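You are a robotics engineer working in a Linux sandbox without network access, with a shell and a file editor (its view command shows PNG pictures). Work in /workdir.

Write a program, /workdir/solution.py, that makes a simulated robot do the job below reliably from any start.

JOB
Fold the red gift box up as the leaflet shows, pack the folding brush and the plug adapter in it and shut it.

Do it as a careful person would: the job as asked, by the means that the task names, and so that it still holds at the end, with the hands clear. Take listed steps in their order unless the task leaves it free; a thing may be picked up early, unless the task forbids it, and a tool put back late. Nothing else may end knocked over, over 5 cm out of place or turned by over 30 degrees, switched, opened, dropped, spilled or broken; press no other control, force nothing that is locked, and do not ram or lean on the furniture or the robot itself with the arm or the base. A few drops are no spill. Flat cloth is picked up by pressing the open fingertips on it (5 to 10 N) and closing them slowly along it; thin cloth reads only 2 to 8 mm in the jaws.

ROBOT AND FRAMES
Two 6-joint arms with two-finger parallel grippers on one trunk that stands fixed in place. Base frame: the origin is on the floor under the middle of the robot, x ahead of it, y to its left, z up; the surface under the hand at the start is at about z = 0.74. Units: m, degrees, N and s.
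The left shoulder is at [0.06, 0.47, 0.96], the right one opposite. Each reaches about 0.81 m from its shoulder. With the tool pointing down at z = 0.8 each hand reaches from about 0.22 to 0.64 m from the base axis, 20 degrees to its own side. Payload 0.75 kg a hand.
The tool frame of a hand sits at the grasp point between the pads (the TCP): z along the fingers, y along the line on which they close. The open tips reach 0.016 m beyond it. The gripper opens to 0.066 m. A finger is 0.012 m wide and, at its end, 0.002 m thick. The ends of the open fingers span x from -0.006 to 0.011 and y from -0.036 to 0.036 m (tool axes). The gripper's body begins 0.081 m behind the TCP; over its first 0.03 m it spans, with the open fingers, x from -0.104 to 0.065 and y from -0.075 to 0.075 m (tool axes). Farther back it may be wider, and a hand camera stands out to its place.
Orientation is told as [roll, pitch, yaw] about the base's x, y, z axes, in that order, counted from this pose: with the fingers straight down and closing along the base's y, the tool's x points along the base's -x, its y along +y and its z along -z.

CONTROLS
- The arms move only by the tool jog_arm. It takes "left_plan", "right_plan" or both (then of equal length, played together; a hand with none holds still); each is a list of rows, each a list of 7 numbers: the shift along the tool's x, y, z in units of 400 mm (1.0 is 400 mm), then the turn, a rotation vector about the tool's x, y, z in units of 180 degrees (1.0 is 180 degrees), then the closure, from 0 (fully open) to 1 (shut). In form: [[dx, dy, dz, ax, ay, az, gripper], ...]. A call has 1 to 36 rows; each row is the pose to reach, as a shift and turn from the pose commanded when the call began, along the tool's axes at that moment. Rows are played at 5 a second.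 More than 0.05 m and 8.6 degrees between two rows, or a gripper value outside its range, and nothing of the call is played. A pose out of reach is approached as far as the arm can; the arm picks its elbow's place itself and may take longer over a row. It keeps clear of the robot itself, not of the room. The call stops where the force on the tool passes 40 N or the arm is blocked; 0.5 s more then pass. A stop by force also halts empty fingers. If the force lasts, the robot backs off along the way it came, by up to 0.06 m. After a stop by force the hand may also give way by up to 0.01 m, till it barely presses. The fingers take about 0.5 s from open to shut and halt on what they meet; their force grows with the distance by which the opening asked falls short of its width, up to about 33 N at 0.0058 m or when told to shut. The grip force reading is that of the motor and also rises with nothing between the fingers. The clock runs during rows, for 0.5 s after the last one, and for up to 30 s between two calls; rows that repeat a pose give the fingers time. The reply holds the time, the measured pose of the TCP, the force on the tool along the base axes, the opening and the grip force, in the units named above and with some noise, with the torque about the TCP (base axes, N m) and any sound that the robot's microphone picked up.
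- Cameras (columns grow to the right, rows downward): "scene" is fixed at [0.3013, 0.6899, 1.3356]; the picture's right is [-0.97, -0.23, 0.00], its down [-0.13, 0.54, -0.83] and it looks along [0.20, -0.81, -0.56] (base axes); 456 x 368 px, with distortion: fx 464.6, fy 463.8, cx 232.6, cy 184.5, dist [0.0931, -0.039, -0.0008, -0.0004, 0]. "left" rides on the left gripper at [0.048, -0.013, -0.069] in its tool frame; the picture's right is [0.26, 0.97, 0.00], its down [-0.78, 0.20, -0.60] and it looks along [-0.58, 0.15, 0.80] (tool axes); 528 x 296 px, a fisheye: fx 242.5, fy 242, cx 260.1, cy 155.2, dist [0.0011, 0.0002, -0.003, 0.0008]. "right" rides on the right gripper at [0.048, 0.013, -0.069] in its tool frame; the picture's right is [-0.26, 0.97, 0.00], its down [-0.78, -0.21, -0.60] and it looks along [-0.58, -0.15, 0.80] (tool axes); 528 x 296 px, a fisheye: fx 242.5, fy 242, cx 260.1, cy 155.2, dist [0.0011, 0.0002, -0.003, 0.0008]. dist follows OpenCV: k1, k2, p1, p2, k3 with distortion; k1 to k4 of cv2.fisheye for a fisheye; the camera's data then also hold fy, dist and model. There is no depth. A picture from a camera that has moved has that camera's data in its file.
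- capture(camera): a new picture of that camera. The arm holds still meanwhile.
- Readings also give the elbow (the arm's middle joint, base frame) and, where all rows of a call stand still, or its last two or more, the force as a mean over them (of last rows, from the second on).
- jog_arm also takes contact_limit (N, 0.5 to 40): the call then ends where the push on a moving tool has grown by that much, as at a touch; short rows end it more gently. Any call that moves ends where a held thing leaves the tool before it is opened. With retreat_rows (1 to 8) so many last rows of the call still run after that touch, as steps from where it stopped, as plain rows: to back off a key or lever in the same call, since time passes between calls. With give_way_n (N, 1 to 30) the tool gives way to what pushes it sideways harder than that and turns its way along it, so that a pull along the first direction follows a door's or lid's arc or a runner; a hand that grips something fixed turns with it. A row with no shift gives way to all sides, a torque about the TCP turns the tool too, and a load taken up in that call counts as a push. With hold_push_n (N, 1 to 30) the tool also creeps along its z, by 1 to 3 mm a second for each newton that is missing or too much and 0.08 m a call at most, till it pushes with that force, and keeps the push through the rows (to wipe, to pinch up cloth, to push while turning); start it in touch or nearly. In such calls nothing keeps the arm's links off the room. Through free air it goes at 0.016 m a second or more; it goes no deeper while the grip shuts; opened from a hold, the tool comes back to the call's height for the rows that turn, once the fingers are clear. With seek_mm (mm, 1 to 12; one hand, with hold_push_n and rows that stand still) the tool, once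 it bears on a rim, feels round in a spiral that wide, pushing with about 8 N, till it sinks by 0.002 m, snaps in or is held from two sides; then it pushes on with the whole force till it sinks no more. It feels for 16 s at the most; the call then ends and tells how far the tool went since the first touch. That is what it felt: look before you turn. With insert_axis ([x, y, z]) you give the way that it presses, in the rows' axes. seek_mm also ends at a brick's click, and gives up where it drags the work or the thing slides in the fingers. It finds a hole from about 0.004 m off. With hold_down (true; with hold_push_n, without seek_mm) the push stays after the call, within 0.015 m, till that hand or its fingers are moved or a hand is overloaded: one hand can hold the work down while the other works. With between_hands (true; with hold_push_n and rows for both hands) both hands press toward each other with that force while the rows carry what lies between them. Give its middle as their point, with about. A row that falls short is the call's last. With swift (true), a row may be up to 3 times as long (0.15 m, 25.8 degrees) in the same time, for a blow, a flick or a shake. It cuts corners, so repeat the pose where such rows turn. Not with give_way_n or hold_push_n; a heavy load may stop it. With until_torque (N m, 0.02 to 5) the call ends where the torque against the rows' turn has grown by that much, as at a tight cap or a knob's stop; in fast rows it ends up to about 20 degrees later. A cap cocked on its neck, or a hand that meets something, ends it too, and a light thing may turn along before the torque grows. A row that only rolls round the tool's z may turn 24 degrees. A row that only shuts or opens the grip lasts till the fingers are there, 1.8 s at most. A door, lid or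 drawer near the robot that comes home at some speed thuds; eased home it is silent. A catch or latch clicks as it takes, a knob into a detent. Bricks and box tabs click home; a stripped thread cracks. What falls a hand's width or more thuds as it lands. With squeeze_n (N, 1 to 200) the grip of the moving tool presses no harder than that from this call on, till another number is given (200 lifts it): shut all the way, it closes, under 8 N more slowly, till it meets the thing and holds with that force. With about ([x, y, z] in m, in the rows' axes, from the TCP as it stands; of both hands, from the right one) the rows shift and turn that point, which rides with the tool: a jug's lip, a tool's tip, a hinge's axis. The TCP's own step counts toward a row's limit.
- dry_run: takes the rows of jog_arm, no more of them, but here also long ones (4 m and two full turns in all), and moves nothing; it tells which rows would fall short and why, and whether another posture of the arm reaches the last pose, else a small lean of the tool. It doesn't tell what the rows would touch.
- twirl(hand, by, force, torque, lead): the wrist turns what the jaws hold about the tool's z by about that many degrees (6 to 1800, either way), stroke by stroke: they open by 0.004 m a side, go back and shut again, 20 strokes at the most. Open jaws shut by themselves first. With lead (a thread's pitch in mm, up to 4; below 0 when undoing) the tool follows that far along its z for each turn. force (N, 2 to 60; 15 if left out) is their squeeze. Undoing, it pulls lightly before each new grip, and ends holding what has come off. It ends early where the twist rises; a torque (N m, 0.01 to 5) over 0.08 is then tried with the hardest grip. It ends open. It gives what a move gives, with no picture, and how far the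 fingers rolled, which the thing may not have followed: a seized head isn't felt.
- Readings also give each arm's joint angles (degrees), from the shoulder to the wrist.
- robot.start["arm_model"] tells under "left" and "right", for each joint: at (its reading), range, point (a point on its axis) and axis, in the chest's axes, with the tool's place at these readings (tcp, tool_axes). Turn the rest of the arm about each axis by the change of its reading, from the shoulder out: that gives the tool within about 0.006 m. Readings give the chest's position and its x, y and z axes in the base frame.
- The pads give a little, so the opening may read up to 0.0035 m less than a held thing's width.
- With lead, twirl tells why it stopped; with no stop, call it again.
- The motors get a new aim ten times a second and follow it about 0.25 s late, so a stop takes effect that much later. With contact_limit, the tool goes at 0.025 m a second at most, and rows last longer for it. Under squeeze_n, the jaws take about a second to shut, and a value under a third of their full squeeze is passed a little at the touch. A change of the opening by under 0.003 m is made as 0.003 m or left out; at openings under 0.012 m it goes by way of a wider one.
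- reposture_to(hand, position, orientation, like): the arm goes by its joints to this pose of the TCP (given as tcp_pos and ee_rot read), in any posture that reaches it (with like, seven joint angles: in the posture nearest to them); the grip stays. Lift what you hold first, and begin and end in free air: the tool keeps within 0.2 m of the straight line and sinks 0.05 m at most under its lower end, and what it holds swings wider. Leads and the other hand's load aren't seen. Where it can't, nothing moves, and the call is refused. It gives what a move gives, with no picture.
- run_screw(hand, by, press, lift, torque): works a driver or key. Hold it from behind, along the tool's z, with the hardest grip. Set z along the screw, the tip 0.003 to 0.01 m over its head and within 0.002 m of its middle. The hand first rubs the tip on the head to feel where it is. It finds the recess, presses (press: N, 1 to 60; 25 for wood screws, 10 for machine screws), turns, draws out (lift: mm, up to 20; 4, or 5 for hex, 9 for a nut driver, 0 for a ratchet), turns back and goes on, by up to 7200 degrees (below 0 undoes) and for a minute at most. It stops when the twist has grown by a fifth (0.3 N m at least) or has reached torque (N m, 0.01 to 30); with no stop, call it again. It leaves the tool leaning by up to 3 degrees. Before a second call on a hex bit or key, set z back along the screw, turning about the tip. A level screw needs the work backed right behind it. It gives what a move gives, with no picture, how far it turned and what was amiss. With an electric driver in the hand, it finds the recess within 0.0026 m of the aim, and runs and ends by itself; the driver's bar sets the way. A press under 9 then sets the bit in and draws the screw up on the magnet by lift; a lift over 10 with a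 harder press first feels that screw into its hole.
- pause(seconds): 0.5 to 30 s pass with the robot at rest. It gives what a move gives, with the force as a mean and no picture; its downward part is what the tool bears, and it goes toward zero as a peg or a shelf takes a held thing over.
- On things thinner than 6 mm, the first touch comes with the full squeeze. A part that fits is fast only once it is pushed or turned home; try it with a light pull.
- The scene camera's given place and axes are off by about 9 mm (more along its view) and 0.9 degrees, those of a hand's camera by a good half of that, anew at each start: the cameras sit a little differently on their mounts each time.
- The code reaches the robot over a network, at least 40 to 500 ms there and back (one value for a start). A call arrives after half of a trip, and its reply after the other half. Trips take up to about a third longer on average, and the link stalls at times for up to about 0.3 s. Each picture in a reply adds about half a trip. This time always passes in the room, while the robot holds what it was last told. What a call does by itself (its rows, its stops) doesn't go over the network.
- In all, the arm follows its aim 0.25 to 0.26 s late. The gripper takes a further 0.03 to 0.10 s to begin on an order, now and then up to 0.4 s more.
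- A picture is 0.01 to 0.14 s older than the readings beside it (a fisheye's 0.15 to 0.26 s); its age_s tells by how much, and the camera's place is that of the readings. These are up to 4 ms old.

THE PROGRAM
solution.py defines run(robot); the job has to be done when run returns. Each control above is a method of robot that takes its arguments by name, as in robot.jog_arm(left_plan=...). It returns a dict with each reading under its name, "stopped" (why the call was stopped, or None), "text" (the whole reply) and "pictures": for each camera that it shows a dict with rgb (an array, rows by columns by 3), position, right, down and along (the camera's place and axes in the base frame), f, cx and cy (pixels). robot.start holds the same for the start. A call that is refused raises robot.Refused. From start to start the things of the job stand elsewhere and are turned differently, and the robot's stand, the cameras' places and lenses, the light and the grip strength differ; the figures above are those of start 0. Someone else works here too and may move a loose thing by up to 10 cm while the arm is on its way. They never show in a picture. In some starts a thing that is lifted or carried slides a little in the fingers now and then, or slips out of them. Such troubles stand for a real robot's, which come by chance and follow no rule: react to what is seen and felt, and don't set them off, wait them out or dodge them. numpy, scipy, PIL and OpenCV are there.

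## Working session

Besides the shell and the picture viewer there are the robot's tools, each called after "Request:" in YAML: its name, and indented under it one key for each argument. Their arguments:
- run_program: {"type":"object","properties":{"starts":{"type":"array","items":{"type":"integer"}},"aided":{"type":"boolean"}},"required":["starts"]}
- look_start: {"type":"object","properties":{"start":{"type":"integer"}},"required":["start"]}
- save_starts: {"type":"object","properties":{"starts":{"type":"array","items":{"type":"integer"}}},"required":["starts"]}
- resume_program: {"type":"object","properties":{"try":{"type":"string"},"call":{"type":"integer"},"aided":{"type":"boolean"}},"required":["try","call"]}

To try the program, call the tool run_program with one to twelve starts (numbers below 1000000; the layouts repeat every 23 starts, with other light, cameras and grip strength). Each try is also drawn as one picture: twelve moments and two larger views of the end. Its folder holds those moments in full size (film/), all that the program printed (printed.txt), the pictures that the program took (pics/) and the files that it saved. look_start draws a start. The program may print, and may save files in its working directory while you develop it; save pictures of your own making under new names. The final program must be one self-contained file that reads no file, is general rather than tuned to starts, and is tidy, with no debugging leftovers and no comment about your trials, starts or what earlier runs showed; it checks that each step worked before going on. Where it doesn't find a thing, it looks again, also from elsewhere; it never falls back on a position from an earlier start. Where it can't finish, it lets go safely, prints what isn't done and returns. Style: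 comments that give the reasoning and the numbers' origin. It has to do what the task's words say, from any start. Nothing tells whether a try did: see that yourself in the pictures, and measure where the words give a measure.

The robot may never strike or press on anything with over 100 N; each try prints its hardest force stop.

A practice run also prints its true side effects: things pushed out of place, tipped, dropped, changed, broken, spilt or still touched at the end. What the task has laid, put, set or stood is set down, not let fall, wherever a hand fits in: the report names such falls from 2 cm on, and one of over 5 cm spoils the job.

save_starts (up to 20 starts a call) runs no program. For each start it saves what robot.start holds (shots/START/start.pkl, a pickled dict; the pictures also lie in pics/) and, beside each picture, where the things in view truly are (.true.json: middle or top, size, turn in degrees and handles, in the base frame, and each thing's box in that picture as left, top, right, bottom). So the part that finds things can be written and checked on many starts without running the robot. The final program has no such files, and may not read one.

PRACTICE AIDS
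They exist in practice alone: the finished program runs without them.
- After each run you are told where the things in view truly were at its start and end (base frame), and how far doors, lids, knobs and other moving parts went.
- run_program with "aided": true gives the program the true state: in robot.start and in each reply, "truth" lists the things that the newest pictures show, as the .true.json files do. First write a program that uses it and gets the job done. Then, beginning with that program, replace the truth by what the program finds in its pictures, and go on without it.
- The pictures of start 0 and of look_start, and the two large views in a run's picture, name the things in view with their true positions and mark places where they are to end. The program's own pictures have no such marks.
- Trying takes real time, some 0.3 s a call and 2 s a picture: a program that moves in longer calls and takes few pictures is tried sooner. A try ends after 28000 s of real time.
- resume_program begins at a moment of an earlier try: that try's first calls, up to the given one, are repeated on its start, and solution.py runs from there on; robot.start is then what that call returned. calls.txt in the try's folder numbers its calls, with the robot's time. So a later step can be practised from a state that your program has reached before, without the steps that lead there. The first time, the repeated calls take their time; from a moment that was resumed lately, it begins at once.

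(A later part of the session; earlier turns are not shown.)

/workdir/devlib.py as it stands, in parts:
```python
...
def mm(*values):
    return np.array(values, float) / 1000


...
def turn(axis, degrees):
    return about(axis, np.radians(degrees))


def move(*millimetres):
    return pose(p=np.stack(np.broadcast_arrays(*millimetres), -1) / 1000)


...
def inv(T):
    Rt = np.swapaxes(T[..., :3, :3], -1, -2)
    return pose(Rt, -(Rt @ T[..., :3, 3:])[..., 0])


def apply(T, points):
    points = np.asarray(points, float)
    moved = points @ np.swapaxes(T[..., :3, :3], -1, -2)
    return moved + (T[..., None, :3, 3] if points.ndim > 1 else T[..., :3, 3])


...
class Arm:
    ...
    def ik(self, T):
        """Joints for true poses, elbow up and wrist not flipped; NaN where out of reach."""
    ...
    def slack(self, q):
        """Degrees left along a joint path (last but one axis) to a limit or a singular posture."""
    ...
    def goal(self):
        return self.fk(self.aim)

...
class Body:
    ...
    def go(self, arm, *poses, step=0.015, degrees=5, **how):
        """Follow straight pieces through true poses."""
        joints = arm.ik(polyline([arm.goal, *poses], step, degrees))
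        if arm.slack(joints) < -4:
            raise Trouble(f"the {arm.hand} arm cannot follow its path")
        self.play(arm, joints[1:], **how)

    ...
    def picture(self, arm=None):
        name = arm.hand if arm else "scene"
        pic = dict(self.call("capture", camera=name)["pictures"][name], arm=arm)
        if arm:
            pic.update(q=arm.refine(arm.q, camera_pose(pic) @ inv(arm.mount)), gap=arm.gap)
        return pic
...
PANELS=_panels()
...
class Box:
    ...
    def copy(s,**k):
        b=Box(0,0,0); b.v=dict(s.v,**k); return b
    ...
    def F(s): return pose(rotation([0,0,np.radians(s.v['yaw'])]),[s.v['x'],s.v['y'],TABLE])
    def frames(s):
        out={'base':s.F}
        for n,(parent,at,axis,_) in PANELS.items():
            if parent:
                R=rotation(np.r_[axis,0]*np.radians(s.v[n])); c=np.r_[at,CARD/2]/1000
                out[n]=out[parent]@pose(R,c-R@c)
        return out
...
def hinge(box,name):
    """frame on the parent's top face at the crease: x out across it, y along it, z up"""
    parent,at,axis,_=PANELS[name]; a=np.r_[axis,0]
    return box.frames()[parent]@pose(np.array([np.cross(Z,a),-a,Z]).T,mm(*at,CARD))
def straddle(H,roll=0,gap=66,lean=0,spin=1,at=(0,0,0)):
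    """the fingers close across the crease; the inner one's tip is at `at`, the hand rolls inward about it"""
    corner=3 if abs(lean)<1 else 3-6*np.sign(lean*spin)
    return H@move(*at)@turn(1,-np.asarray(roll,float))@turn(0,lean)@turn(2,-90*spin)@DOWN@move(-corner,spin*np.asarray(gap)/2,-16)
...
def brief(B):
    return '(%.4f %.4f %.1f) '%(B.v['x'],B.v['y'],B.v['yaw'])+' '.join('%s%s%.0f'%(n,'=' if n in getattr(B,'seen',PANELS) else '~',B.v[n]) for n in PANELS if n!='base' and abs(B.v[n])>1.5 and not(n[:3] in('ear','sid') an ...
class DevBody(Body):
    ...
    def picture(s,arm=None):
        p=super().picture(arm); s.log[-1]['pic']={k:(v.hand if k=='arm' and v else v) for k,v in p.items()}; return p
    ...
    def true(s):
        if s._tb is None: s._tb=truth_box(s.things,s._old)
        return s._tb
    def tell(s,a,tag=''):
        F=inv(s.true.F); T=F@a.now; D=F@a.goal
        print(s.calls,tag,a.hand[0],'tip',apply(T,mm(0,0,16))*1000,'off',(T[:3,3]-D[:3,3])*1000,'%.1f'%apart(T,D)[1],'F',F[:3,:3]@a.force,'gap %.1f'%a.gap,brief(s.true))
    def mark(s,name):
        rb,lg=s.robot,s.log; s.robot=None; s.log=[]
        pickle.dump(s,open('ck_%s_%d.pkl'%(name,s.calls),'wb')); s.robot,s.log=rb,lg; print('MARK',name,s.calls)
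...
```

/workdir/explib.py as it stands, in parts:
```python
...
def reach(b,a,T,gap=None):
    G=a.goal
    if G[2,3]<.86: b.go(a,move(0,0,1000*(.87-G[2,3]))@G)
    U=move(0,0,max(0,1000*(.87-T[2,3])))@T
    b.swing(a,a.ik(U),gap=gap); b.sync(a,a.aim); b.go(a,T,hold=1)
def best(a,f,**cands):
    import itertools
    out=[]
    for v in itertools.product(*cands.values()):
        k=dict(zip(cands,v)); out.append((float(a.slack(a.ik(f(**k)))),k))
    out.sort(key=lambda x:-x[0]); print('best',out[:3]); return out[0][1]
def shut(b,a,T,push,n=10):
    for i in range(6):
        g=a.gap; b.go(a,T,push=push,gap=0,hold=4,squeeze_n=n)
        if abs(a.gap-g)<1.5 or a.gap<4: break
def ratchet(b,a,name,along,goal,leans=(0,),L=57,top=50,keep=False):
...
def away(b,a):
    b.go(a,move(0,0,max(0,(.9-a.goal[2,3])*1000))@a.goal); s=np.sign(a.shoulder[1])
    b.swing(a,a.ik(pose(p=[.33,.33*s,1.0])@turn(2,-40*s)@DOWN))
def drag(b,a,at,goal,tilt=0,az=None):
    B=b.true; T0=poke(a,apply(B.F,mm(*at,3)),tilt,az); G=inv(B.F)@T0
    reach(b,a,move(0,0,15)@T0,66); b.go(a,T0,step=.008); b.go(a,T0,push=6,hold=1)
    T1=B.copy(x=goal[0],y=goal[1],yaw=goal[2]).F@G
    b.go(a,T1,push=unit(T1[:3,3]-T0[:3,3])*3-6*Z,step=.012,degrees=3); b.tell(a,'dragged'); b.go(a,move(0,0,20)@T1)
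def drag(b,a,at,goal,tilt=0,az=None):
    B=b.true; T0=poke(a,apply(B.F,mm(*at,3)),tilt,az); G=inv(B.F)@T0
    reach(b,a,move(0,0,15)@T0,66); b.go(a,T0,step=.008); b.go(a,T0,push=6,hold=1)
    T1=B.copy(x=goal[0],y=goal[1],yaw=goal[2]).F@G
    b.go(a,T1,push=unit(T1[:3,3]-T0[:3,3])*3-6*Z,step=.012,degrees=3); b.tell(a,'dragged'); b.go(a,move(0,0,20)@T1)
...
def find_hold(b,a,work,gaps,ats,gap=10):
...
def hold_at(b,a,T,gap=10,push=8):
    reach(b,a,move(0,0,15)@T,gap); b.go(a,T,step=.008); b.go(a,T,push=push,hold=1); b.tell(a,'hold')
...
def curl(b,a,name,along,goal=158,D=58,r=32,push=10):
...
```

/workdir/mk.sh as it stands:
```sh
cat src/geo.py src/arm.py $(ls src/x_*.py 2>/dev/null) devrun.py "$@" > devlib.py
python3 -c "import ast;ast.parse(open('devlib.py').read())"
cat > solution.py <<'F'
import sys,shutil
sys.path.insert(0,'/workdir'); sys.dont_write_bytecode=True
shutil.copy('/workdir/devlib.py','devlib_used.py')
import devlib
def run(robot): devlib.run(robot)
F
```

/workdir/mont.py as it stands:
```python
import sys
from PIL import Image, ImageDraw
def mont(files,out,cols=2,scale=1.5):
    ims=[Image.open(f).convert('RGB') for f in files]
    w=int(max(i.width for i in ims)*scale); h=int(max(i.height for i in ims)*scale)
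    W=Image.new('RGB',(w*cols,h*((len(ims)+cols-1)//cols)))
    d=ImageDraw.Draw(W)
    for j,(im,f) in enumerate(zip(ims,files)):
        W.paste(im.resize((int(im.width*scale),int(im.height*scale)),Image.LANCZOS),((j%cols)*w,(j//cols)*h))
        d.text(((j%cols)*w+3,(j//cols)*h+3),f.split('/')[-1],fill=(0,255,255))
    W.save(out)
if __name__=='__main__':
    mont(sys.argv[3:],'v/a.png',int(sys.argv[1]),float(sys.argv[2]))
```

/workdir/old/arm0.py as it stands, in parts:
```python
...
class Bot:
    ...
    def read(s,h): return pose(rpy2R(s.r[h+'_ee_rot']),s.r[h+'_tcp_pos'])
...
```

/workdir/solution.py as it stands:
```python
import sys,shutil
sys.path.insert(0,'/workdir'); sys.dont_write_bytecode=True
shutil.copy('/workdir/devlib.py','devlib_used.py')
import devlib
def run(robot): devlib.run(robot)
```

Request:
resume_program:
  try: "040_start8"
  call: 286
  aided: true

```text
start 8: the program ran to its end; ended at 703 s after 18 calls; force stops 0; side effects: none; picture: runs/041_start8/film.png
truly, at the start (base frame, m): red gift box middle [0.355, -0.144, 0.741], turned 2.0 degrees; folding brush middle [0.575, -0.019, 0.75], turned 47.0 degrees; red gift box inside top [0.355, -0.142, 0.743], turned 2.0 degrees; plug adapter middle [0.59, -0.214, 0.751], turned -128.0 degrees; red gift box lid middle [0.348, 0.041, 0.741], turned to -0.0 degrees (shut 90.0, open 0.0); red gift box back wall middle [0.352, -0.049, 0.741], turned to -0.0 degrees (shut 90.0, open 0.0); red gift box lid flap middle [0.344, 0.126, 0.741], turned to -0.0 degrees (shut 90.0, open 0.0); red gift box right lid wing middle [0.456, 0.049, 0.741], turned to 0.0 degrees (shut 90.0, open 0.0); red gift box left lid wing middle [0.24, 0.04, 0.741], turned to 0.0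 degrees (shut 90.0, open 0.0); red gift box right back ear middle [0.472, -0.047, 0.741], turned to 0.0 degrees (shut 90.0, open 0.0); red gift box left back ear middle [0.232, -0.056, 0.741], turned to 0.0 degrees (shut 90.0, open 0.0); short finger middle [0.465, 0.195, 0.76], turned -90.0 degrees; red gift box inner wall middle [0.362, -0.302, 0.741], turned to -0.0 degrees (shut 90.0, open 0.0); red gift box wall top middle [0.361, -0.271, 0.741], turned to -0.0 degrees (shut 90.0, open 0.0); red gift box front wall middle [0.359, -0.239, 0.741], turned to -0.0 degrees (shut 90.0, open 0.0); red gift box right side middle [0.475, -0.139, 0.741], turned to -0.0 degrees (shut 90.0, open 0.0)
truly, at the end (base frame, m): red gift box middle [0.383, -0.153, 0.741], turned 5.0 degrees; folding brush middle [0.577, -0.019, 0.75], turned 49.0 degrees; red gift box inside top [0.383, -0.151, 0.743], turned 5.0 degrees; plug adapter middle [0.59, -0.214, 0.751], turned -128.0 degrees; red gift box left lid wing middle [0.259, 0.026, 0.742], turned to 0.6 degrees (shut 90.0, open 0.0); red gift box lid middle [0.367, 0.032, 0.742], turned to -0.0 degrees (shut 90.0, open 0.0); red gift box lid flap middle [0.36, 0.117, 0.742], turned to 0.0 degrees (shut 90.0, open 0.0); red gift box left back ear middle [0.316, -0.093, 0.77], turned to 86.4 degrees (shut 90.0, open 0.0); red gift box back wall middle [0.375, -0.058, 0.742], turned to 0.0 degrees (shut 90.0, open 0.0); red gift box left side middle [0.292, -0.16, 0.77], turned to 90.1 degrees (shut 90.0, open 0.0); red gift box right back ear middle [0.439, -0.083, 0.77], turned to 87.0 degrees (shut 90.0, open 0.0); red gift box right lid wing middle [0.475, 0.044, 0.742], turned to 0.5 degrees (shut 90.0, open 0.0); red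 gift box wall top middle [0.388, -0.216, 0.799], turned to 80.7 degrees (shut 90.0, open 0.0); red gift box left front ear middle [0.326, -0.221, 0.77], turned to 89.6 degrees (shut 90.0, open 0.0); red gift box front wall middle [0.388, -0.219, 0.77], turned to 89.6 degrees (shut 90.0, open 0.0); red gift box inner wall middle [0.388, -0.212, 0.771], turned to 98.5 degrees (shut 90.0, open 0.0)
truly, parts that move: red gift box lid turns from 90 (shut) to 0 (open) degrees: -0 at the start, -0.2 to 0.1 on the way, -0 at the end; red gift box back wall turns from 90 (shut) to 0 (open) degrees: -0 at the start, -0.6 to 0.2 on the way, 0 at the end; red gift box lid flap turns from 90 (shut) to 0 (open) degrees: -0 at the start, -0 to -0 on the way, 0 at the end; red gift box right lid wing turns from 90 (shut) to 0 (open) degrees: 0 at the start, 0 to 0.5 on the way, 0.5 at the end; red gift box left lid wing turns from 90 (shut) to 0 (open) degrees: 0 at the start, 0 to 0.6 on the way, 0.6 at the end; red gift box right back ear turns from 90 (shut) to 0 (open) degrees: 0 at the start, 0 to 87.5 on the way, 87 at the end; red gift box left back ear turns from 90 (shut) to 0 (open) degrees: 0 at the start, 0 to 86.9 on the way, 86.4 at the end; red gift box inner wall turns from 90 (shut) to 0 (open) degrees: -0 at the start, -0 to 109.7 on the way, 98.5 at the end
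294 dragged r tip [ 6.6 -1.3  3.7] off [ 3.5 -5.8  0.7] 0.9 F [3.4 5.8 1. ] gap 64.1 (0.3828 -0.1521 4.9) front=90 rim=81 inner=98
(0.3828 -0.1527 4.7) front=90 rim=81 inner=98
MARK moved 299
best [(15.281215464367738, {'spin': -1, 'lean': 0}), (12.308502000598837, {'spin': 1, 'lean': 0})]
Traceback (most recent call last):
  File "/workdir/devlib.py", line 519, in run
    try: body(b,robot.start['time_s']>0.5)
         ~~~~^^^^^^^^^^^^^^^^^^^^^^^^^^^^^
  File "/workdir/devlib.py", line 677, in body
    ratchet(b,L,'wingL',-200 if hinge(b.true,'wingL')[1,1]<0 else 200,140,L=50); b.picture(L); print(brief(b.true)); b.mark('wingL')
    ~~~~~~~^^^^^^^^^^^^^^^^^^^^^^^^^^^^^^^^^^^^^^^^^^^^^^^^^^^^^^^^^^^^^^^^^^^^
  File "/workdir/devlib.py", line 547, in ratchet
    b.go(a,P(-2.6,W,-m,0),step=.008); b.go(a,P(-2.6,W,-m,0),push=10,hold=1); b.tell(a,'press')
                                      ~~~~^^^^^^^^^^^^^^^^^^^^^^^^^^^^^^^^^
  File "/workdir/devlib.py", line 306, in go
    self.play(arm, joints[1:], **how)
    ~~~~~~~~~^^^^^^^^^^^^^^^^^^^^^^^^
  File "/workdir/devlib.py", line 299, in play
    raise Trouble(f"the {arm.hand} arm was stopped: {reply['stopped']}")
devlib.Trouble: the left arm was stopped: None
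```

```bash
cd /workdir; python3 - <<'E'
import pickle
for f in ['041','032']:
    L=pickle.load(open(f'runs/{f}_start8/log.pkl','rb'))
    t=L[-1]['r']['text']; print('\n'.join(l for l in t.split('\n') if 'tcp' in l or 'rot' in l or 'reach' in l or 'row' in l)); print([k for k in L[-1]['r']][-4:])
E
```

```text
left_tcp_pos: [0.2545, 0.0384, 0.76]
left_ee_rot: [-0.4, -0.2, -83.5]
left hand out of reach, approached as far as the arm can: row 1 (row 1: the arm would meet the robot's body; short by 0.006 m and 1.0 degrees)
right_tcp_pos: [0.3278, -0.3256, 1.0004]
right_ee_rot: [1.6, -1.3, 38.0]
["left joints allow a turn about the tool's z of", 'chest position', 'chest axes', 'truth']
left_tcp_pos: [0.3351, -0.0593, 0.9106]
left_ee_rot: [7.9, 19.9, -168.1]
left hand out of reach, approached as far as the arm can: row 20 (row 20: the arm would meet the other arm; short by 0.013 m and 4.0 degrees)
right_tcp_pos: [0.3356, -0.1444, 0.7736]
right_ee_rot: [2.1, 0.8, -3.9]
['the right forearm leant on something, up to 5 N', 'chest position', 'chest axes', 'truth']
```

```bash
cd /workdir; cp runs/041_start8/ck_moved_299.pkl resume.pkl; cat > exp2.py <<'E'
def body(b,resumed):
    L,R=b.arms
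    drag(b,R,(0,10),(.385,-.15,-5)); b.go(R,move(0,0,60)@R.goal); away(b,R); b.picture(); print(brief(b.true)); b.mark('moved')
    s=np.sign(hinge(b.true,'wingL')[1,1])
    ratchet(b,L,'wingL',200*s,140,L=50); b.picture(L); print(brief(b.true)); b.mark('wingL')
    curl(b,L,'wingL',200*s); b.picture(L); print(brief(b.true)); b.mark('curlL')
E
sh mk.sh explib.py exp2.py
```

```text
(no output)
```

Request:
resume_program:
  try: "041_start8"
  call: 299
  aided: true

```text
start 8: the program ran to its end; ended at 838 s after 55 calls; force stops 0; side effects: none; picture: runs/042_start8/film.png
truly, at the start (base frame, m): red gift box middle [0.355, -0.144, 0.741], turned 2.0 degrees; folding brush middle [0.575, -0.019, 0.75], turned 47.0 degrees; red gift box inside top [0.355, -0.142, 0.743], turned 2.0 degrees; plug adapter middle [0.59, -0.214, 0.751], turned -128.0 degrees; red gift box lid middle [0.348, 0.041, 0.741], turned to -0.0 degrees (shut 90.0, open 0.0); red gift box back wall middle [0.352, -0.049, 0.741], turned to -0.0 degrees (shut 90.0, open 0.0); red gift box lid flap middle [0.344, 0.126, 0.741], turned to -0.0 degrees (shut 90.0, open 0.0); red gift box right lid wing middle [0.456, 0.049, 0.741], turned to 0.0 degrees (shut 90.0, open 0.0); red gift box left lid wing middle [0.24, 0.04, 0.741], turned to 0.0 degrees (shut 90.0, open 0.0); red gift box right back ear middle [0.472, -0.047, 0.741], turned to 0.0 degrees (shut 90.0, open 0.0); red gift box left back ear middle [0.232, -0.056, 0.741], turned to 0.0 degrees (shut 90.0, open 0.0); short finger middle [0.465, 0.195, 0.76], turned -90.0 degrees; red gift box inner wall middle [0.362, -0.302, 0.741], turned to -0.0 degrees (shut 90.0, open 0.0); red gift box wall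 top middle [0.361, -0.271, 0.741], turned to -0.0 degrees (shut 90.0, open 0.0); red gift box front wall middle [0.359, -0.239, 0.741], turned to -0.0 degrees (shut 90.0, open 0.0); red gift box right side middle [0.475, -0.139, 0.741], turned to -0.0 degrees (shut 90.0, open 0.0)
truly, at the end (base frame, m): red gift box middle [0.391, -0.15, 0.741], turned 4.0 degrees; folding brush middle [0.577, -0.019, 0.75], turned 49.0 degrees; red gift box inside top [0.391, -0.148, 0.743], turned 4.0 degrees; plug adapter middle [0.59, -0.214, 0.751], turned -128.0 degrees; red gift box left lid wing middle [0.272, 0.03, 0.749], turned to 21.8 degrees (shut 90.0, open 0.0); red gift box lid middle [0.378, 0.035, 0.742], turned to 0.0 degrees (shut 90.0, open 0.0); red gift box lid flap middle [0.372, 0.12, 0.742], turned to 0.5 degrees (shut 90.0, open 0.0); red gift box left back ear middle [0.325, -0.09, 0.77], turned to 86.3 degrees (shut 90.0, open 0.0); red gift box back wall middle [0.385, -0.055, 0.741], turned to 0.0 degrees (shut 90.0, open 0.0); red gift box right lid wing middle [0.486, 0.045, 0.742], turned to 1.4 degrees (shut 90.0, open 0.0); red gift box right back ear middle [0.449, -0.081, 0.77], turned to 86.9 degrees (shut 90.0, open 0.0); red gift box left side middle [0.3, -0.157, 0.77], turned to 90.0 degrees (shut 90.0, open 0.0); short finger middle [0.465, 0.195, 0.76], turned -90.0 degrees; red gift box wall top middle [0.396, -0.214, 0.799], turned to 80.7 degrees (shut 90.0, open 0.0); long finger middle [0.465, 0.245, 0.766], turned -90.0 degrees; long finger middle [0.515, 0.195, 0.766], turned -90.0 degrees
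truly, parts that move: red gift box lid turns from 90 (shut) to 0 (open) degrees: -0 at the start, -0.2 to 0.2 on the way, 0 at the end; red gift box back wall turns from 90 (shut) to 0 (open) degrees: -0 at the start, -0.1 to 0.1 on the way, 0 at the end; red gift box lid flap turns from 90 (shut) to 0 (open) degrees: -0 at the start, -0 to 0.6 on the way, 0.5 at the end; red gift box right lid wing turns from 90 (shut) to 0 (open) degrees: 0 at the start, 0 to 1.5 on the way, 1.4 at the end; red gift box left lid wing turns from 90 (shut) to 0 (open) degrees: 0 at the start, 0 to 121.2 on the way, 21.8 at the end; red gift box right back ear turns from 90 (shut) to 0 (open) degrees: 0 at the start, 0 to 87.1 on the way, 86.9 at the end; red gift box left back ear turns from 90 (shut) to 0 (open) degrees: 0 at the start, 0 to 86.5 on the way, 86.3 at the end; red gift box inner wall turns from 90 (shut) to 0 (open) degrees: -0 at the start, -0 to 98.5 on the way, 98.5 at the end
 -13.1] 1.7 F [-3.9  4.9  1.8] gap 0.0 (0.3862 -0.1432 5.0) front~90 rim=81 inner~98 wingL=4
321 back l tip [-121.1  208.2    3.4] off [-1.9 -0.6  0.4] 0.6 F [ 1.8 -4.9  1.8] gap 66.0 (0.3930 -0.1505 4.2) front=90 rim=81 inner~98 wingL=4
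323 grip l tip [-111.1  208.4    2.8] off [-3.  -1.4 -0.2] 0.9 F [-4.2  4.1 11.8] gap 46.3 (0.3939 -0.1514 4.3) front=90 rim=81 inner~98 wingL=4
325 rolled l tip [-101.6  208.2   22.2] off [ 1.5 -1.3  1.7] 1.1 F [-6.1  7.8 14.9] gap 44.9 (0.3939 -0.1513 4.2) front~90 rim=81 inner~98 wingL=54
327 back l tip [-119.2  208.9    3.5] off [ 1.8 -0.2  0.5] 0.2 F [ 3.3 -5.3  3.5] gap 66.0 (0.3975 -0.1489 4.9) front=90 rim=81 inner~98 wingL=27
329 grip l tip [-106.9  209.     2.9] off [-4.  -2.  -0.1] 0.7 F [-3.2  1.1 12.9] gap 41.3 (0.4013 -0.1508 5.0) front=90 rim=81 inner~98 wingL=28
331 rolled l tip [-97.6 209.1  20. ] off [ 6.8 -0.6  1.4] 1.2 F [-1.9  4.1 14.6] gap 37.4 (0.3991 -0.1502 4.9) front~90 rim=81 inner~98 wingL=80
333 back l tip [-118.3  210.4    3.1] off [3.8 0.7 0.1] 0.3 F [ 4.4 -5.7  3.2] gap 66.0 (0.4000 -0.1485 5.3) front=90 rim=81 inner~98 wingL=44
336 grip l tip [-86.3 208.8   3.2] off [ 8.6 -0.6  0.2] 0.8 F [ 2.2 -1.7  9.7] gap 2.4 (0.3939 -0.1522 3.8) front~90 rim=81 inner~98 wingL=87
338 rolled l tip [-88.2 209.    8. ] off [ 1.2 -1.8  0.3] 0.8 F [-5.6  5.2  5.5] gap 11.5 (0.3952 -0.1537 3.6) front~90 rim=81 inner~98 wingL=121
341 off l tip [-94.4 209.1  72.7] off [ 0.4 -0.2 -0.3] 0.4 F [-0.7  0.6 -3.8] gap 40.3 (0.3905 -0.1531 3.3) front=90 rim=81 inner~98 wingL=70
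(0.3905 -0.1531 3.3) front=90 rim=81 inner=98 wingL=70
MARK wingL 342
best [(16.418809187781598, {'spin': 1}), (13.770051804203538, {'spin': -1})]
348 press l tip [-59.7 201.6   2.9] off [ 0.3 -1.5 -0.1] 0.5 F [ 2.8 -3.3 14.7] gap 66.0 (0.3903 -0.1528 3.8) front~90 rim=81 inner~98
[[ 0.  15.  28.  29.3 30.1 30.8 31.4 31.8 32.  32.  31.8 31.2 30.4 29.1 27.4 25.2 22.3]
 [66.  66.  66.  61.8 59.5 57.1 54.7 52.2 49.7 47.2 44.7 42.3 39.9 37.5 35.3 33.2 31.2]]
349 half l tip [-47.3 201.6  16.2] off [-0.7 -1.7  0.1] 0.9 F [-8.   7.3 16. ] gap 47.8 (0.3894 -0.1528 3.9) front~90 rim~81 inner~98 wingL=22
351 curled l tip [-41.3 201.7   9.2] off [-2.9 -1.2  0.3] 1.1 F [ 1.5 -3.3  6.1] gap 30.5 (0.3887 -0.1524 4.1) front~90 rim~81 inner~98 wingL=23
353 off l tip [-60.8 202.   72.2] off [-0.7  1.  -0.8] 0.2 F [-0.2  0.7 -3. ] gap 66.0 (0.3913 -0.1502 4.1) front~90 rim=81 inner~98 wingL=22
(0.3913 -0.1502 4.1) front~90 rim=81 inner~98 wingL=22
MARK curlL 354
```

```bash
cd /workdir; head -12 runs/042_start8/printed.txt; python3 mont.py 3 1 $(ls runs/042_start8/pics/*.png | tail -3)
```

```text
305 dragged r tip [ 0.4 10.   3.7] off [2.2 1.5 0.7] 0.7 F [-7.2 -4.8  7.3] gap 63.8 (0.3908 -0.1465 3.4) front=90 rim=81 inner=98
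(0.3907 -0.1465 3.4) front=90 rim=81 inner=98
MARK moved 310
best [(15.243999130068712, {'spin': 1, 'lean': 0}), (12.960722596242595, {'spin': -1, 'lean': 0})]
315 press l tip [-112.8  203.2    1.5] off [-0.8  0.2  0. ] 0.2 F [ 0.1  0.3 12.6] gap 65.8 (0.3908 -0.1464 3.4) front=90 rim=81 inner~98
317 grip l tip [-107.5  203.7    1.8] off [-0.5  0.4 -0.2] 0.5 F [ 1.  -2.8  9.4] gap 53.3 (0.3880 -0.1457 4.0) front=90 rim=81 inner~98
319 rolled l tip [-92.3 206.1  10. ] off [  3.1   3.7 -13.1] 1.7 F [-3.9  4.9  1.8] gap 0.0 (0.3862 -0.1432 5.0) front~90 rim=81 inner~98 wingL=4
321 back l tip [-121.1  208.2    3.4] off [-1.9 -0.6  0.4] 0.6 F [ 1.8 -4.9  1.8] gap 66.0 (0.3930 -0.1505 4.2) front=90 rim=81 inner~98 wingL=4
323 grip l tip [-111.1  208.4    2.8] off [-3.  -1.4 -0.2] 0.9 F [-4.2  4.1 11.8] gap 46.3 (0.3939 -0.1514 4.3) front=90 rim=81 inner~98 wingL=4
325 rolled l tip [-101.6  208.2   22.2] off [ 1.5 -1.3  1.7] 1.1 F [-6.1  7.8 14.9] gap 44.9 (0.3939 -0.1513 4.2) front~90 rim=81 inner~98 wingL=54
327 back l tip [-119.2  208.9    3.5] off [ 1.8 -0.2  0.5] 0.2 F [ 3.3 -5.3  3.5] gap 66.0 (0.3975 -0.1489 4.9) front=90 rim=81 inner~98 wingL=27
329 grip l tip [-106.9  209.     2.9] off [-4.  -2.  -0.1] 0.7 F [-3.2  1.1 12.9] gap 41.3 (0.4013 -0.1508 5.0) front=90 rim=81 inner~98 wingL=28
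```

View /workdir/v/a.png

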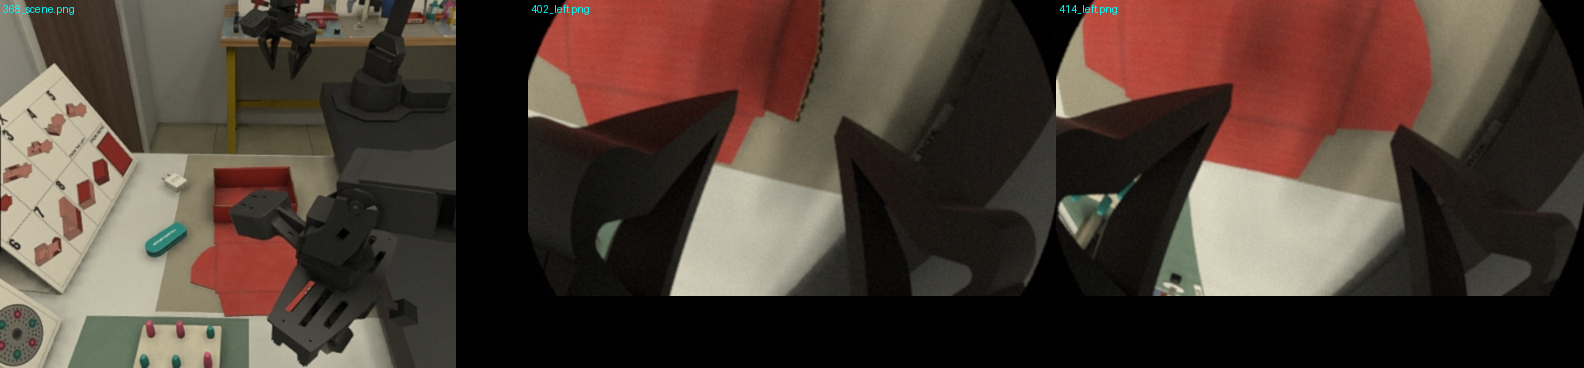

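```bash
cd /workdir; cp runs/042_start8/ck_moved_310.pkl resume.pkl; cat >> explib.py <<'E'
def ratchet2(b,a,name,at,L,goal=100,top=45,keep=False,push=14,sq=8):
    H=hinge(b.true,name); along=apply(inv(H)@b.true.frames()[PANELS[name][0]],mm(*at,0))[1]*1000
    k=best(a,lambda **k:straddle(H,np.linspace(-3,top,8),at=(-4,along,0),**k),spin=(1,-1))
    m=min(8,(66-L)/2); W=L+2*m
    def P(roll,gap,out=0,up=0): return straddle(H,roll,gap,at=(out,along,up),**k)
    reach(b,a,P(-2.8,W,-m,25),W)
    b.go(a,P(-2.8,W,-m,0),step=.008); b.go(a,a.goal,push=push,hold=1); b.tell(a,'press')
    for stroke in range(5):
        r=-2.8 if stroke==0 else 0
        shut(b,a,P(r,(L+3,L-5,20,10,10)[stroke],-3),push,sq); b.tell(a,'grip'); g=a.gap
        if g<10: break
        b.go(a,*[P(t,g,-3) for t in np.linspace(r,top,14)],push=push,hold=20); b.tell(a,'rolled')
        b.go(a,P(top,66,-3),push=8,gap=66,hold=3)
        b.go(a,*[P(t,66,-3) for t in np.linspace(top,0,10)],push=8); b.tell(a,'back')
    if keep: return k
    b.go(a,*[P(t,g,-3,2) for t in np.linspace(0,goal-88,5)],hold=25); b.tell(a,'root')
    b.go(a,P(0,g,-3,2)); b.go(a,P(0,50,-8,2),gap=50,hold=6,squeeze_n=200); b.go(a,P(0,50,-8,70)); b.tell(a,'off')
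def carry(b,a,goal):
    B=b.true; k=best(a,lambda spin:straddle(B.F@move(0,-50,25)@turn(2,-90),0,26,spin=spin)[None],spin=(1,-1))
    T=straddle(B.F@move(0,-50,25)@turn(2,-90),0,26,**k)
    reach(b,a,move(0,0,50)@T,26); b.go(a,T); shut(b,a,T,0,10)
    T1=B.copy(x=goal[0],y=goal[1],yaw=goal[2]).F@inv(B.F)@T
    b.go(a,T1,hold=2); b.tell(a,'carried'); b.go(a,T1,gap=26,hold=4,squeeze_n=200); b.go(a,move(0,0,70)@T1)
E
cat > exp2.py <<'E'
def body(b,resumed):
    L,R=b.arms
    ratchet2(b,L,'wingL',(-87,202),50); b.picture(L); b.mark('wingL')
    away(b,L); carry(b,R,(.345,-.15,3)); away(b,R); b.picture()
    ratchet2(b,L,'wingR',(87,202),50); b.picture(L); b.mark('wingR')
    k=ratchet2(b,L,'flap',(0,246.6),48.4,keep=True); b.mark('flap')
E
sh mk.sh explib.py exp2.py
```

```text
(no output)
```

Request:
resume_program:
  try: "042_start8"
  call: 310
  aided: true

```text
start 8: the program ran to its end; ended at 936 s after 89 calls; force stops 0; side effects: gift box lid is still touched; gift box flap is still touched; picture: runs/043_start8/film.png
truly, at the start (base frame, m): red gift box middle [0.355, -0.144, 0.741], turned 2.0 degrees; folding brush middle [0.575, -0.019, 0.75], turned 47.0 degrees; red gift box inside top [0.355, -0.142, 0.743], turned 2.0 degrees; plug adapter middle [0.59, -0.214, 0.751], turned -128.0 degrees; red gift box lid middle [0.348, 0.041, 0.741], turned to -0.0 degrees (shut 90.0, open 0.0); red gift box back wall middle [0.352, -0.049, 0.741], turned to -0.0 degrees (shut 90.0, open 0.0); red gift box lid flap middle [0.344, 0.126, 0.741], turned to -0.0 degrees (shut 90.0, open 0.0); red gift box right lid wing middle [0.456, 0.049, 0.741], turned to 0.0 degrees (shut 90.0, open 0.0); red gift box left lid wing middle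 [0.24, 0.04, 0.741], turned to 0.0 degrees (shut 90.0, open 0.0); red gift box right back ear middle [0.472, -0.047, 0.741], turned to 0.0 degrees (shut 90.0, open 0.0); red gift box left back ear middle [0.232, -0.056, 0.741], turned to 0.0 degrees (shut 90.0, open 0.0); short finger middle [0.465, 0.195, 0.76], turned -90.0 degrees; red gift box inner wall middle [0.362, -0.302, 0.741], turned to -0.0 degrees (shut 90.0, open 0.0); red gift box wall top middle [0.361, -0.271, 0.741], turned to -0.0 degrees (shut 90.0, open 0.0); red gift box front wall middle [0.359, -0.239, 0.741], turned to -0.0 degrees (shut 90.0, open 0.0); red gift box right side middle [0.475, -0.139, 0.741], turned to -0.0 degrees (shut 90.0, open 0.0)
truly, at the end (base frame, m): red gift box middle [0.345, -0.147, 0.742], turned 4.0 degrees; folding brush middle [0.577, -0.019, 0.75], turned 49.0 degrees; red gift box inside top [0.345, -0.145, 0.743], turned 4.0 degrees; plug adapter middle [0.59, -0.214, 0.751], turned -128.0 degrees; red gift box lid flap middle [0.328, 0.102, 0.765], turned to 82.3 degrees (shut 90.0, open 0.0); red gift box lid middle [0.333, 0.038, 0.741], turned to -0.0 degrees (shut 90.0, open 0.0); red gift box left lid wing middle [0.233, 0.034, 0.758], turned to 53.2 degrees (shut 90.0, open 0.0); red gift box right lid wing middle [0.432, 0.048, 0.758], turned to 53.7 degrees (shut 90.0, open 0.0); red gift box back wall middle [0.339, -0.052, 0.741], turned to -0.0 degrees (shut 90.0, open 0.0); short finger middle [0.465, 0.195, 0.76], turned -90.0 degrees; red gift box left back ear middle [0.279, -0.086, 0.77], turned to 86.2 degrees (shut 90.0, open 0.0); red gift box right back ear middle [0.403, -0.078, 0.77], turned to 86.8 degrees (shut 90.0, open 0.0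); long finger middle [0.465, 0.245, 0.766], turned -90.0 degrees; long finger middle [0.515, 0.195, 0.766], turned -90.0 degrees; red gift box wall top middle [0.35, -0.21, 0.799], turned to 80.9 degrees (shut 90.0, open 0.0); short finger middle [0.515, 0.245, 0.76], turned -90.0 degrees
truly, parts that move: red gift box lid turns from 90 (shut) to 0 (open) degrees: -0 at the start, -0.1 to 0.1 on the way, -0 at the end; red gift box back wall turns from 90 (shut) to 0 (open) degrees: -0 at the start, -0.2 to -0 on the way, -0 at the end; red gift box lid flap turns from 90 (shut) to 0 (open) degrees: -0 at the start, -0 to 82.3 on the way, 82.3 at the end; red gift box right lid wing turns from 90 (shut) to 0 (open) degrees: 0 at the start, 0 to 94.5 on the way, 53.7 at the end; red gift box left lid wing turns from 90 (shut) to 0 (open) degrees: 0 at the start, 0 to 94.9 on the way, 53.2 at the end; red gift box right back ear turns from 90 (shut) to 0 (open) degrees: 0 at the start, 0 to 87 on the way, 86.8 at the end; red gift box left back ear turns from 90 (shut) to 0 (open) degrees: 0 at the start, 0 to 86.4 on the way, 86.2 at the end; red gift box inner wall turns from 90 (shut) to 0 (open) degrees: -0 at the start, -0 to 99.4 on the way, 98.3 at the end
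8 (0.3449 -0.1466 3.6) front~90 rim~81 inner~98 wingR=51 wingL=53
365 back l tip [122.2 199.4   3.4] off [2.5 2.7 0.4] 0.1 F [-5.7  7.7 11.5] gap 65.8 (0.3429 -0.1463 3.2) front~90 rim~81 inner~98 wingR=23 wingL=53
367 grip l tip [110.2 199.1   3.4] off [4.5 4.8 0.4] 0.6 F [ 4.3 -2.4  8.2] gap 43.2 (0.3389 -0.1465 4.6) front~90 rim~81 inner~98 wingR=23 wingL=53
368 rolled l tip [102.8 198.4  18.8] off [-3.2 -0.8  0.7] 1.1 F [-3.3  3.3 22.4] gap 41.3 (0.3408 -0.1499 3.8) front~90 rim~81 inner~98 wingR=68 wingL=53
370 back l tip [120.6 196.3   3.1] off [-3.9 -2.7  0.1] 0.5 F [-6.6  5.3 11.3] gap 66.0 (0.3397 -0.1497 3.6) front~90 rim~81 inner~98 wingR=37 wingL=53
374 grip l tip [ 89.2 197.2   3.2] off [-7.8 -1.   0.2] 0.9 F [-6.   5.2  7.7] gap 3.4 (0.3367 -0.1474 3.0) front~90 rim~81 inner~98 wingR=83 wingL=53
375 root l tip [ 88.9 197.3   7.3] off [ 0.  -1.3  1.9] 0.3 F [ 5.5 -6.8 -2.2] gap 3.1 (0.3415 -0.1477 2.9) front~90 rim~81 inner~98 wingR=94 wingL=53 UP1,1
378 off l tip [109.5 196.9  73.1] off [0.1 0.4 0.1] 0.2 F [-1.2  0.2 -2.2] gap 49.9 (0.3404 -0.1463 3.3) front~90 rim~81 inner~98 wingR=54 wingL=53
MARK wingR 379
best [(12.404247913515523, {'spin': -1}), (10.906300068101613, {'spin': 1})]
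385 press l tip [ -4.8 270.2   2. ] off [-1.8 -0.5  0.6] 0.4 F [-0.1 -1.7 20.5] gap 64.6 (0.3403 -0.1463 3.2) front~90 rim=81 inner~98 wingR=54 wingL=53
387 grip l tip [ -4.6 268.1   1.9] off [-1.6  0.   0.2] 0.5 F [-4.2  6.5 17.6] gap 55.4 (0.3408 -0.1449 3.4) front~90 rim=81 inner~98 wingR=54 wingL=53
388 rolled l tip [ -4.8 259.2  21.7] off [-1.4 -3.4 -0.7] 0.8 F [-7.5 13.4 23. ] gap 50.4 (0.3410 -0.1458 3.3) front=90 rim=81 inner~98 flap=53 wingR=54 wingL=53
390 back l tip [ -4.6 274.9   3.3] off [-0.8 -1.7  0.3] 0.3 F [ 3.5 -6.1  2.3] gap 66.0 (0.3421 -0.1461 3.4) front~90 rim=81 inner~98 flap=27 wingR=54 wingL=53
392 grip l tip [ -4.7 265.8   3.2] off [-0.   0.6  0.2] 0.4 F [-2.9  5.7 16.9] gap 47.0 (0.3438 -0.1459 3.7) front~90 rim=81 inner~98 flap=27 wingR=54 wingL=53
393 rolled l tip [ -4.6 257.6  18.5] off [ 0.1 -2.8 -0.9] 0.9 F [-7.  12.9 22.2] gap 41.3 (0.3439 -0.1464 3.7) front=90 rim=81 inner~98 flap=76 wingR=54 wingL=53
395 back l tip [ -3.7 275.8   3.2] off [-0.3 -1.   0.2] 0.3 F [ 3.8 -6.   1.1] gap 66.0 (0.3448 -0.1461 4.1) front~90 rim=81 inner~98 flap=42 wingR=54 wingL=53
399 grip l tip [ -4.5 247.8   2.9] off [ 0.5 -6.7 -0.1] 0.9 F [ 0.7 -2.3 11.9] gap 4.8 (0.3454 -0.1470 3.9) front=90 rim=81 inner~98 flap=82 wingR=54 wingL=53
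MARK flap 399
```

```bash
cd /workdir; cp runs/043_start8/ck_flap_399.pkl resume.pkl; cat > exp2.py <<'E'
def body(b,resumed):
    L,R=b.arms
    B=b.true; G=L.now; H=hinge(B,'back')@move(0,0,-1.5); p=apply(inv(H),apply(G,mm(3,0,16)))
    def P(f):
        tip=apply(H@turn(1,-f),p); T=H@turn(1,-f*0.3)@inv(H)@G; T[:3,3]+=tip-apply(T,mm(3,0,16)); return T
    W=np.array([P(f) for f in (0,30,60,75,95)]+[move(0,0,70)@P(55)]); print('slack',L.slack(L.ik(W)))
    Th=find_hold(b,R,W,3,[(x,y) for x in(-30,0,30) for y in (10,25)])
    hold_at(b,R,Th)
    for f0,f1 in((0,30),(30,60),(60,94)):
        b.go(L,*[P(f) for f in np.linspace(f0,f1,10)],hold=25*(f1>90)); b.tell(L,'raised')
    b.picture()
    b.go(L,*[P(f) for f in np.linspace(94,55,12)]); b.tell(L,'down'); b.go(L,L.goal,gap=50,hold=5,squeeze_n=200); b.go(L,L.goal@move(0,0,-70)); b.tell(L,'off')
    away(b,L); b.go(R,R.goal@move(0,0,-40)); away(b,R); b.picture(); print(brief(b.true)); print([t for t in b.things if 'box' not in t['name']][:3]); b.mark('back')
E
sh mk.sh explib.py exp2.py
```

```text
(no output)
```

Request:
resume_program:
  try: "043_start8"
  call: 399
  aided: true

```text
start 8: the program ran to its end; ended at 950 s after 6 calls; force stops 0; side effects: gift box is still touched; gift box flap is still touched; picture: runs/044_start8/film.png
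truly, at the start (base frame, m): red gift box middle [0.355, -0.144, 0.741], turned 2.0 degrees; folding brush middle [0.575, -0.019, 0.75], turned 47.0 degrees; red gift box inside top [0.355, -0.142, 0.743], turned 2.0 degrees; plug adapter middle [0.59, -0.214, 0.751], turned -128.0 degrees; red gift box lid middle [0.348, 0.041, 0.741], turned to -0.0 degrees (shut 90.0, open 0.0); red gift box back wall middle [0.352, -0.049, 0.741], turned to -0.0 degrees (shut 90.0, open 0.0); red gift box lid flap middle [0.344, 0.126, 0.741], turned to -0.0 degrees (shut 90.0, open 0.0); red gift box right lid wing middle [0.456, 0.049, 0.741], turned to 0.0 degrees (shut 90.0, open 0.0); red gift box left lid wing middle [0.24, 0.04, 0.741], turned to 0.0 degrees (shut 90.0, open 0.0); red gift box right back ear middle [0.472, -0.047, 0.741], turned to 0.0 degrees (shut 90.0, open 0.0); red gift box left back ear middle [0.232, -0.056, 0.741], turned to 0.0 degrees (shut 90.0, open 0.0); short finger middle [0.465, 0.195, 0.76], turned -90.0 degrees; red gift box inner wall middle [0.362, -0.302, 0.741], turned to -0.0 degrees (shut 90.0, open 0.0); red gift box wall top middle [0.361, -0.271, 0.741], turned to -0.0 degrees (shut 90.0, open 0.0); red gift box front wall middle [0.359, -0.239, 0.741], turned to -0.0 degrees (shut 90.0, open 0.0); red gift box right side middle [0.475, -0.139, 0.741], turned to -0.0 degrees (shut 90.0, open 0.0)
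truly, at the end (base frame, m): red gift box middle [0.345, -0.146, 0.741], turned 4.0 degrees; folding brush middle [0.577, -0.019, 0.75], turned 49.0 degrees; red gift box inside top [0.345, -0.145, 0.743], turned 4.0 degrees; plug adapter middle [0.59, -0.214, 0.751], turned -128.0 degrees; red gift box lid flap middle [0.331, 0.072, 0.854], turned to 63.6 degrees (shut 90.0, open 0.0); red gift box lid middle [0.334, 0.024, 0.797], turned to 11.6 degrees (shut 90.0, open 0.0); red gift box back wall middle [0.339, -0.053, 0.752], turned to 21.8 degrees (shut 90.0, open 0.0); red gift box left back ear middle [0.279, -0.085, 0.77], turned to 86.2 degrees (shut 90.0, open 0.0); red gift box right back ear middle [0.403, -0.077, 0.77], turned to 86.8 degrees (shut 90.0, open 0.0); red gift box inner wall middle [0.349, -0.206, 0.771], turned to 98.3 degrees (shut 90.0, open 0.0); red gift box left side middle [0.254, -0.152, 0.77], turned to 89.9 degrees (shut 90.0, open 0.0); red gift box wall top middle [0.35, -0.21, 0.799], turned to 80.9 degrees (shut 90.0, open 0.0); red gift box right side middle [0.437, -0.14, 0.77], turned to 90.0 degrees (shut 90.0, open 0.0); red gift box left lid wing middle [0.235, 0.011, 0.812], turned to 53.2 degrees (shut 90.0, open 0.0); red gift box right lid wing middle [0.434, 0.024, 0.812], turned to 53.7 degrees (shut 90.0, open 0.0); short finger middle [0.465, 0.195, 0.76], turned -90.0 degrees
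truly, parts that move: red gift box lid turns from 90 (shut) to 0 (open) degrees: -0 at the start, -0.1 to 11.6 on the way, 11.6 at the end; red gift box back wall turns from 90 (shut) to 0 (open) degrees: -0 at the start, -0.2 to 21.8 on the way, 21.8 at the end; red gift box lid flap turns from 90 (shut) to 0 (open) degrees: -0 at the start, -0 to 82.5 on the way, 63.6 at the end; red gift box right lid wing turns from 90 (shut) to 0 (open) degrees: 0 at the start, 0 to 94.5 on the way, 53.7 at the end; red gift box left lid wing turns from 90 (shut) to 0 (open) degrees: 0 at the start, 0 to 94.9 on the way, 53.2 at the end; red gift box right back ear turns from 90 (shut) to 0 (open) degrees: 0 at the start, 0 to 87 on the way, 86.8 at the end; red gift box left back ear turns from 90 (shut) to 0 (open) degrees: 0 at the start, 0 to 86.4 on the way, 86.2 at the end; red gift box inner wall turns from 90 (shut) to 0 (open) degrees: -0 at the start, -0 to 99.4 on the way, 98.3 at the end
slack -99.0
holds [(24, 9, 30, (0, 25), 35, -90, 180), (22, 7, 34, (0, 10), 35, -90, 90), (20, 5, 30, (-30, 10), 35, -130, 180), (19, 4, 56, (30, 10), 25, -130, 180), (19, 4, 34, (-30, 10), 35, -110, 90), (19, 4, 56, (30, 25), 25, -130, 180)]
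404 hold r tip [ 0.5 28.7  4.9] off [0.3 1.6 0.1] 0.8 F [-3.6 -4.3 14.2] gap 9.8 (0.3454 -0.1467 4.0) front=90 rim=81 inner=98 flap=82 wingR=54 wingL=53
405 raised l tip [ -5.2 222.5  92. ] off [ 0.   0.5 -1.4] 0.3 F [-3.6  7.1 -0.4] gap 2.4 (0.3454 -0.1462 3.8) front=90 rim=81 inner=98 back=22 lid=12 flap=64 wingR=54 wingL=53
Traceback (most recent call last):
  File "/workdir/devlib.py", line 519, in run
    try: body(b,robot.start['time_s']>0.5)
         ~~~~^^^^^^^^^^^^^^^^^^^^^^^^^^^^^
  File "/workdir/devlib.py", line 706, in body
    b.go(L,*[P(f) for f in np.linspace(f0,f1,10)],hold=25*(f1>90)); b.tell(L,'raised')
    ~~~~^^^^^^^^^^^^^^^^^^^^^^^^^^^^^^^^^^^^^^^^^^^^^^^^^^^^^^^^^^
  File "/workdir/devlib.py", line 305, in go
    raise Trouble(f"the {arm.hand} arm cannot follow its path")
devlib.Trouble: the left arm cannot follow its path
```

```bash
cd /workdir; python3 - <<'E'
s=open('exp2.py').read()
s=s.replace("tip=apply(H@turn(1,-f),p); T=H@turn(1,-f*0.3)","tip=apply(H@turn(1,-f),p+mm(min(3,f/3),0,0)); T=H@turn(1,-f*0.0)")
open('exp2.py','w').write(s)
E
sh mk.sh explib.py exp2.py
```

```text
(no output)
```

Request:
resume_program:
  try: "043_start8"
  call: 399
  aided: true

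```text
start 8: the program ran to its end; ended at 952 s after 7 calls; force stops 0; side effects: gift box is still touched; gift box flap is still touched; picture: runs/045_start8/film.png
truly, at the start (base frame, m): red gift box middle [0.355, -0.144, 0.741], turned 2.0 degrees; folding brush middle [0.575, -0.019, 0.75], turned 47.0 degrees; red gift box inside top [0.355, -0.142, 0.743], turned 2.0 degrees; plug adapter middle [0.59, -0.214, 0.751], turned -128.0 degrees; red gift box lid middle [0.348, 0.041, 0.741], turned to -0.0 degrees (shut 90.0, open 0.0); red gift box back wall middle [0.352, -0.049, 0.741], turned to -0.0 degrees (shut 90.0, open 0.0); red gift box lid flap middle [0.344, 0.126, 0.741], turned to -0.0 degrees (shut 90.0, open 0.0); red gift box right lid wing middle [0.456, 0.049, 0.741], turned to 0.0 degrees (shut 90.0, open 0.0); red gift box left lid wing middle [0.24, 0.04, 0.741], turned to 0.0 degrees (shut 90.0, open 0.0); red gift box right back ear middle [0.472, -0.047, 0.741], turned to 0.0 degrees (shut 90.0, open 0.0); red gift box left back ear middle [0.232, -0.056, 0.741], turned to 0.0 degrees (shut 90.0, open 0.0); short finger middle [0.465, 0.195, 0.76], turned -90.0 degrees; red gift box inner wall middle [0.362, -0.302, 0.741], turned to -0.0 degrees (shut 90.0, open 0.0); red gift box wall top middle [0.361, -0.271, 0.741], turned to -0.0 degrees (shut 90.0, open 0.0); red gift box front wall middle [0.359, -0.239, 0.741], turned to -0.0 degrees (shut 90.0, open 0.0); red gift box right side middle [0.475, -0.139, 0.741], turned to -0.0 degrees (shut 90.0, open 0.0)
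truly, at the end (base frame, m): red gift box middle [0.346, -0.145, 0.741], turned 4.0 degrees; folding brush middle [0.577, -0.019, 0.75], turned 49.0 degrees; red gift box inside top [0.345, -0.143, 0.743], turned 4.0 degrees; plug adapter middle [0.59, -0.214, 0.751], turned -128.0 degrees; red gift box lid flap middle [0.334, 0.012, 0.92], turned to 27.8 degrees (shut 90.0, open 0.0); red gift box left side middle [0.254, -0.152, 0.77], turned to 89.9 degrees (shut 90.0, open 0.0); red gift box left back ear middle [0.279, -0.085, 0.77], turned to 87.4 degrees (shut 90.0, open 0.0); red gift box inner wall middle [0.35, -0.205, 0.771], turned to 98.3 degrees (shut 90.0, open 0.0); red gift box lid middle [0.336, -0.016, 0.842], turned to 9.4 degrees (shut 90.0, open 0.0); red gift box left front ear middle [0.288, -0.213, 0.77], turned to 89.6 degrees (shut 90.0, open 0.0); red gift box back wall middle [0.339, -0.062, 0.764], turned to 53.2 degrees (shut 90.0, open 0.0); red gift box front wall middle [0.35, -0.212, 0.77], turned to 89.6 degrees (shut 90.0, open 0.0); red gift box wall top middle [0.35, -0.208, 0.799], turned to 80.9 degrees (shut 90.0, open 0.0); red gift box right back ear middle [0.403, -0.076, 0.77], turned to 87.4 degrees (shut 90.0, open 0.0); red gift box left lid wing middle [0.238, -0.037, 0.852], turned to 53.2 degrees (shut 90.0, open 0.0); red gift box right side middle [0.437, -0.138, 0.77], turned to 90.0 degrees (shut 90.0, open 0.0)
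truly, parts that move: red gift box lid turns from 90 (shut) to 0 (open) degrees: -0 at the start, -0.1 to 10.1 on the way, 9.4 at the end; red gift box back wall turns from 90 (shut) to 0 (open) degrees: -0 at the start, -0 to 53.2 on the way, 53.2 at the end; red gift box lid flap turns from 90 (shut) to 0 (open) degrees: -0 at the start, -0 to 82.4 on the way, 27.8 at the end; red gift box right lid wing turns from 90 (shut) to 0 (open) degrees: 0 at the start, 0 to 53.7 on the way, 53.7 at the end; red gift box left lid wing turns from 90 (shut) to 0 (open) degrees: 0 at the start, 0 to 53.2 on the way, 53.2 at the end; red gift box right back ear turns from 90 (shut) to 0 (open) degrees: 0 at the start, 0 to 87.4 on the way, 87.4 at the end; red gift box left back ear turns from 90 (shut) to 0 (open) degrees: 0 at the start, 0 to 87.4 on the way, 87.4 at the end; red gift box inner wall turns from 90 (shut) to 0 (open) degrees: -0 at the start, -0 to 98.3 on the way, 98.3 at the end
slack -99.0
holds [(31, 16, 56, (-30, 10), 25, -130, 180), (31, 16, 56, (0, 25), 25, -90, 180), (29, 14, 56, (0, 10), 25, -90, 180), (29, 14, 52, (0, 10), 25, -90, 90), (28, 13, 56, (30, 25), 25, -70, 180), (28, 13, 56, (-30, 10), 25, -110, 180)]
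404 hold r tip [-31.7  12.4   4.8] off [-0.1  0.5  0.6] 0.5 F [-2.5 -3.2 14.2] gap 9.6 (0.3453 -0.1467 4.0) front=90 rim=81 inner=98 flap=82 wingR~54 wingL=53
405 raised l tip [ -5.  222.9  92.4] off [-1.3 -1.1 -2.5] 0.3 F [ 1.6 -1.8 -5.7] gap 2.4 (0.3454 -0.1456 4.1) front=90 rim=81 inner=98 back=23 lid=10 flap=55 wingR~54 wingL=53
406 raised l tip [ -5.1 157.9 157.7] off [-1.1  2.2 -4.1] 0.4 F [-3.6 10.1 -4.2] gap 2.4 (0.3456 -0.1452 4.3) front=90 rim=81 inner=98 back=53 lid=9 flap=28 wingR~54 wingL=53
Traceback (most recent call last):
  File "/workdir/devlib.py", line 519, in run
    try: body(b,robot.start['time_s']>0.5)
         ~~~~^^^^^^^^^^^^^^^^^^^^^^^^^^^^^
  File "/workdir/devlib.py", line 706, in body
    b.go(L,*[P(f) for f in np.linspace(f0,f1,10)],hold=25*(f1>90)); b.tell(L,'raised')
    ~~~~^^^^^^^^^^^^^^^^^^^^^^^^^^^^^^^^^^^^^^^^^^^^^^^^^^^^^^^^^^
  File "/workdir/devlib.py", line 305, in go
    raise Trouble(f"the {arm.hand} arm cannot follow its path")
devlib.Trouble: the left arm cannot follow its path
```

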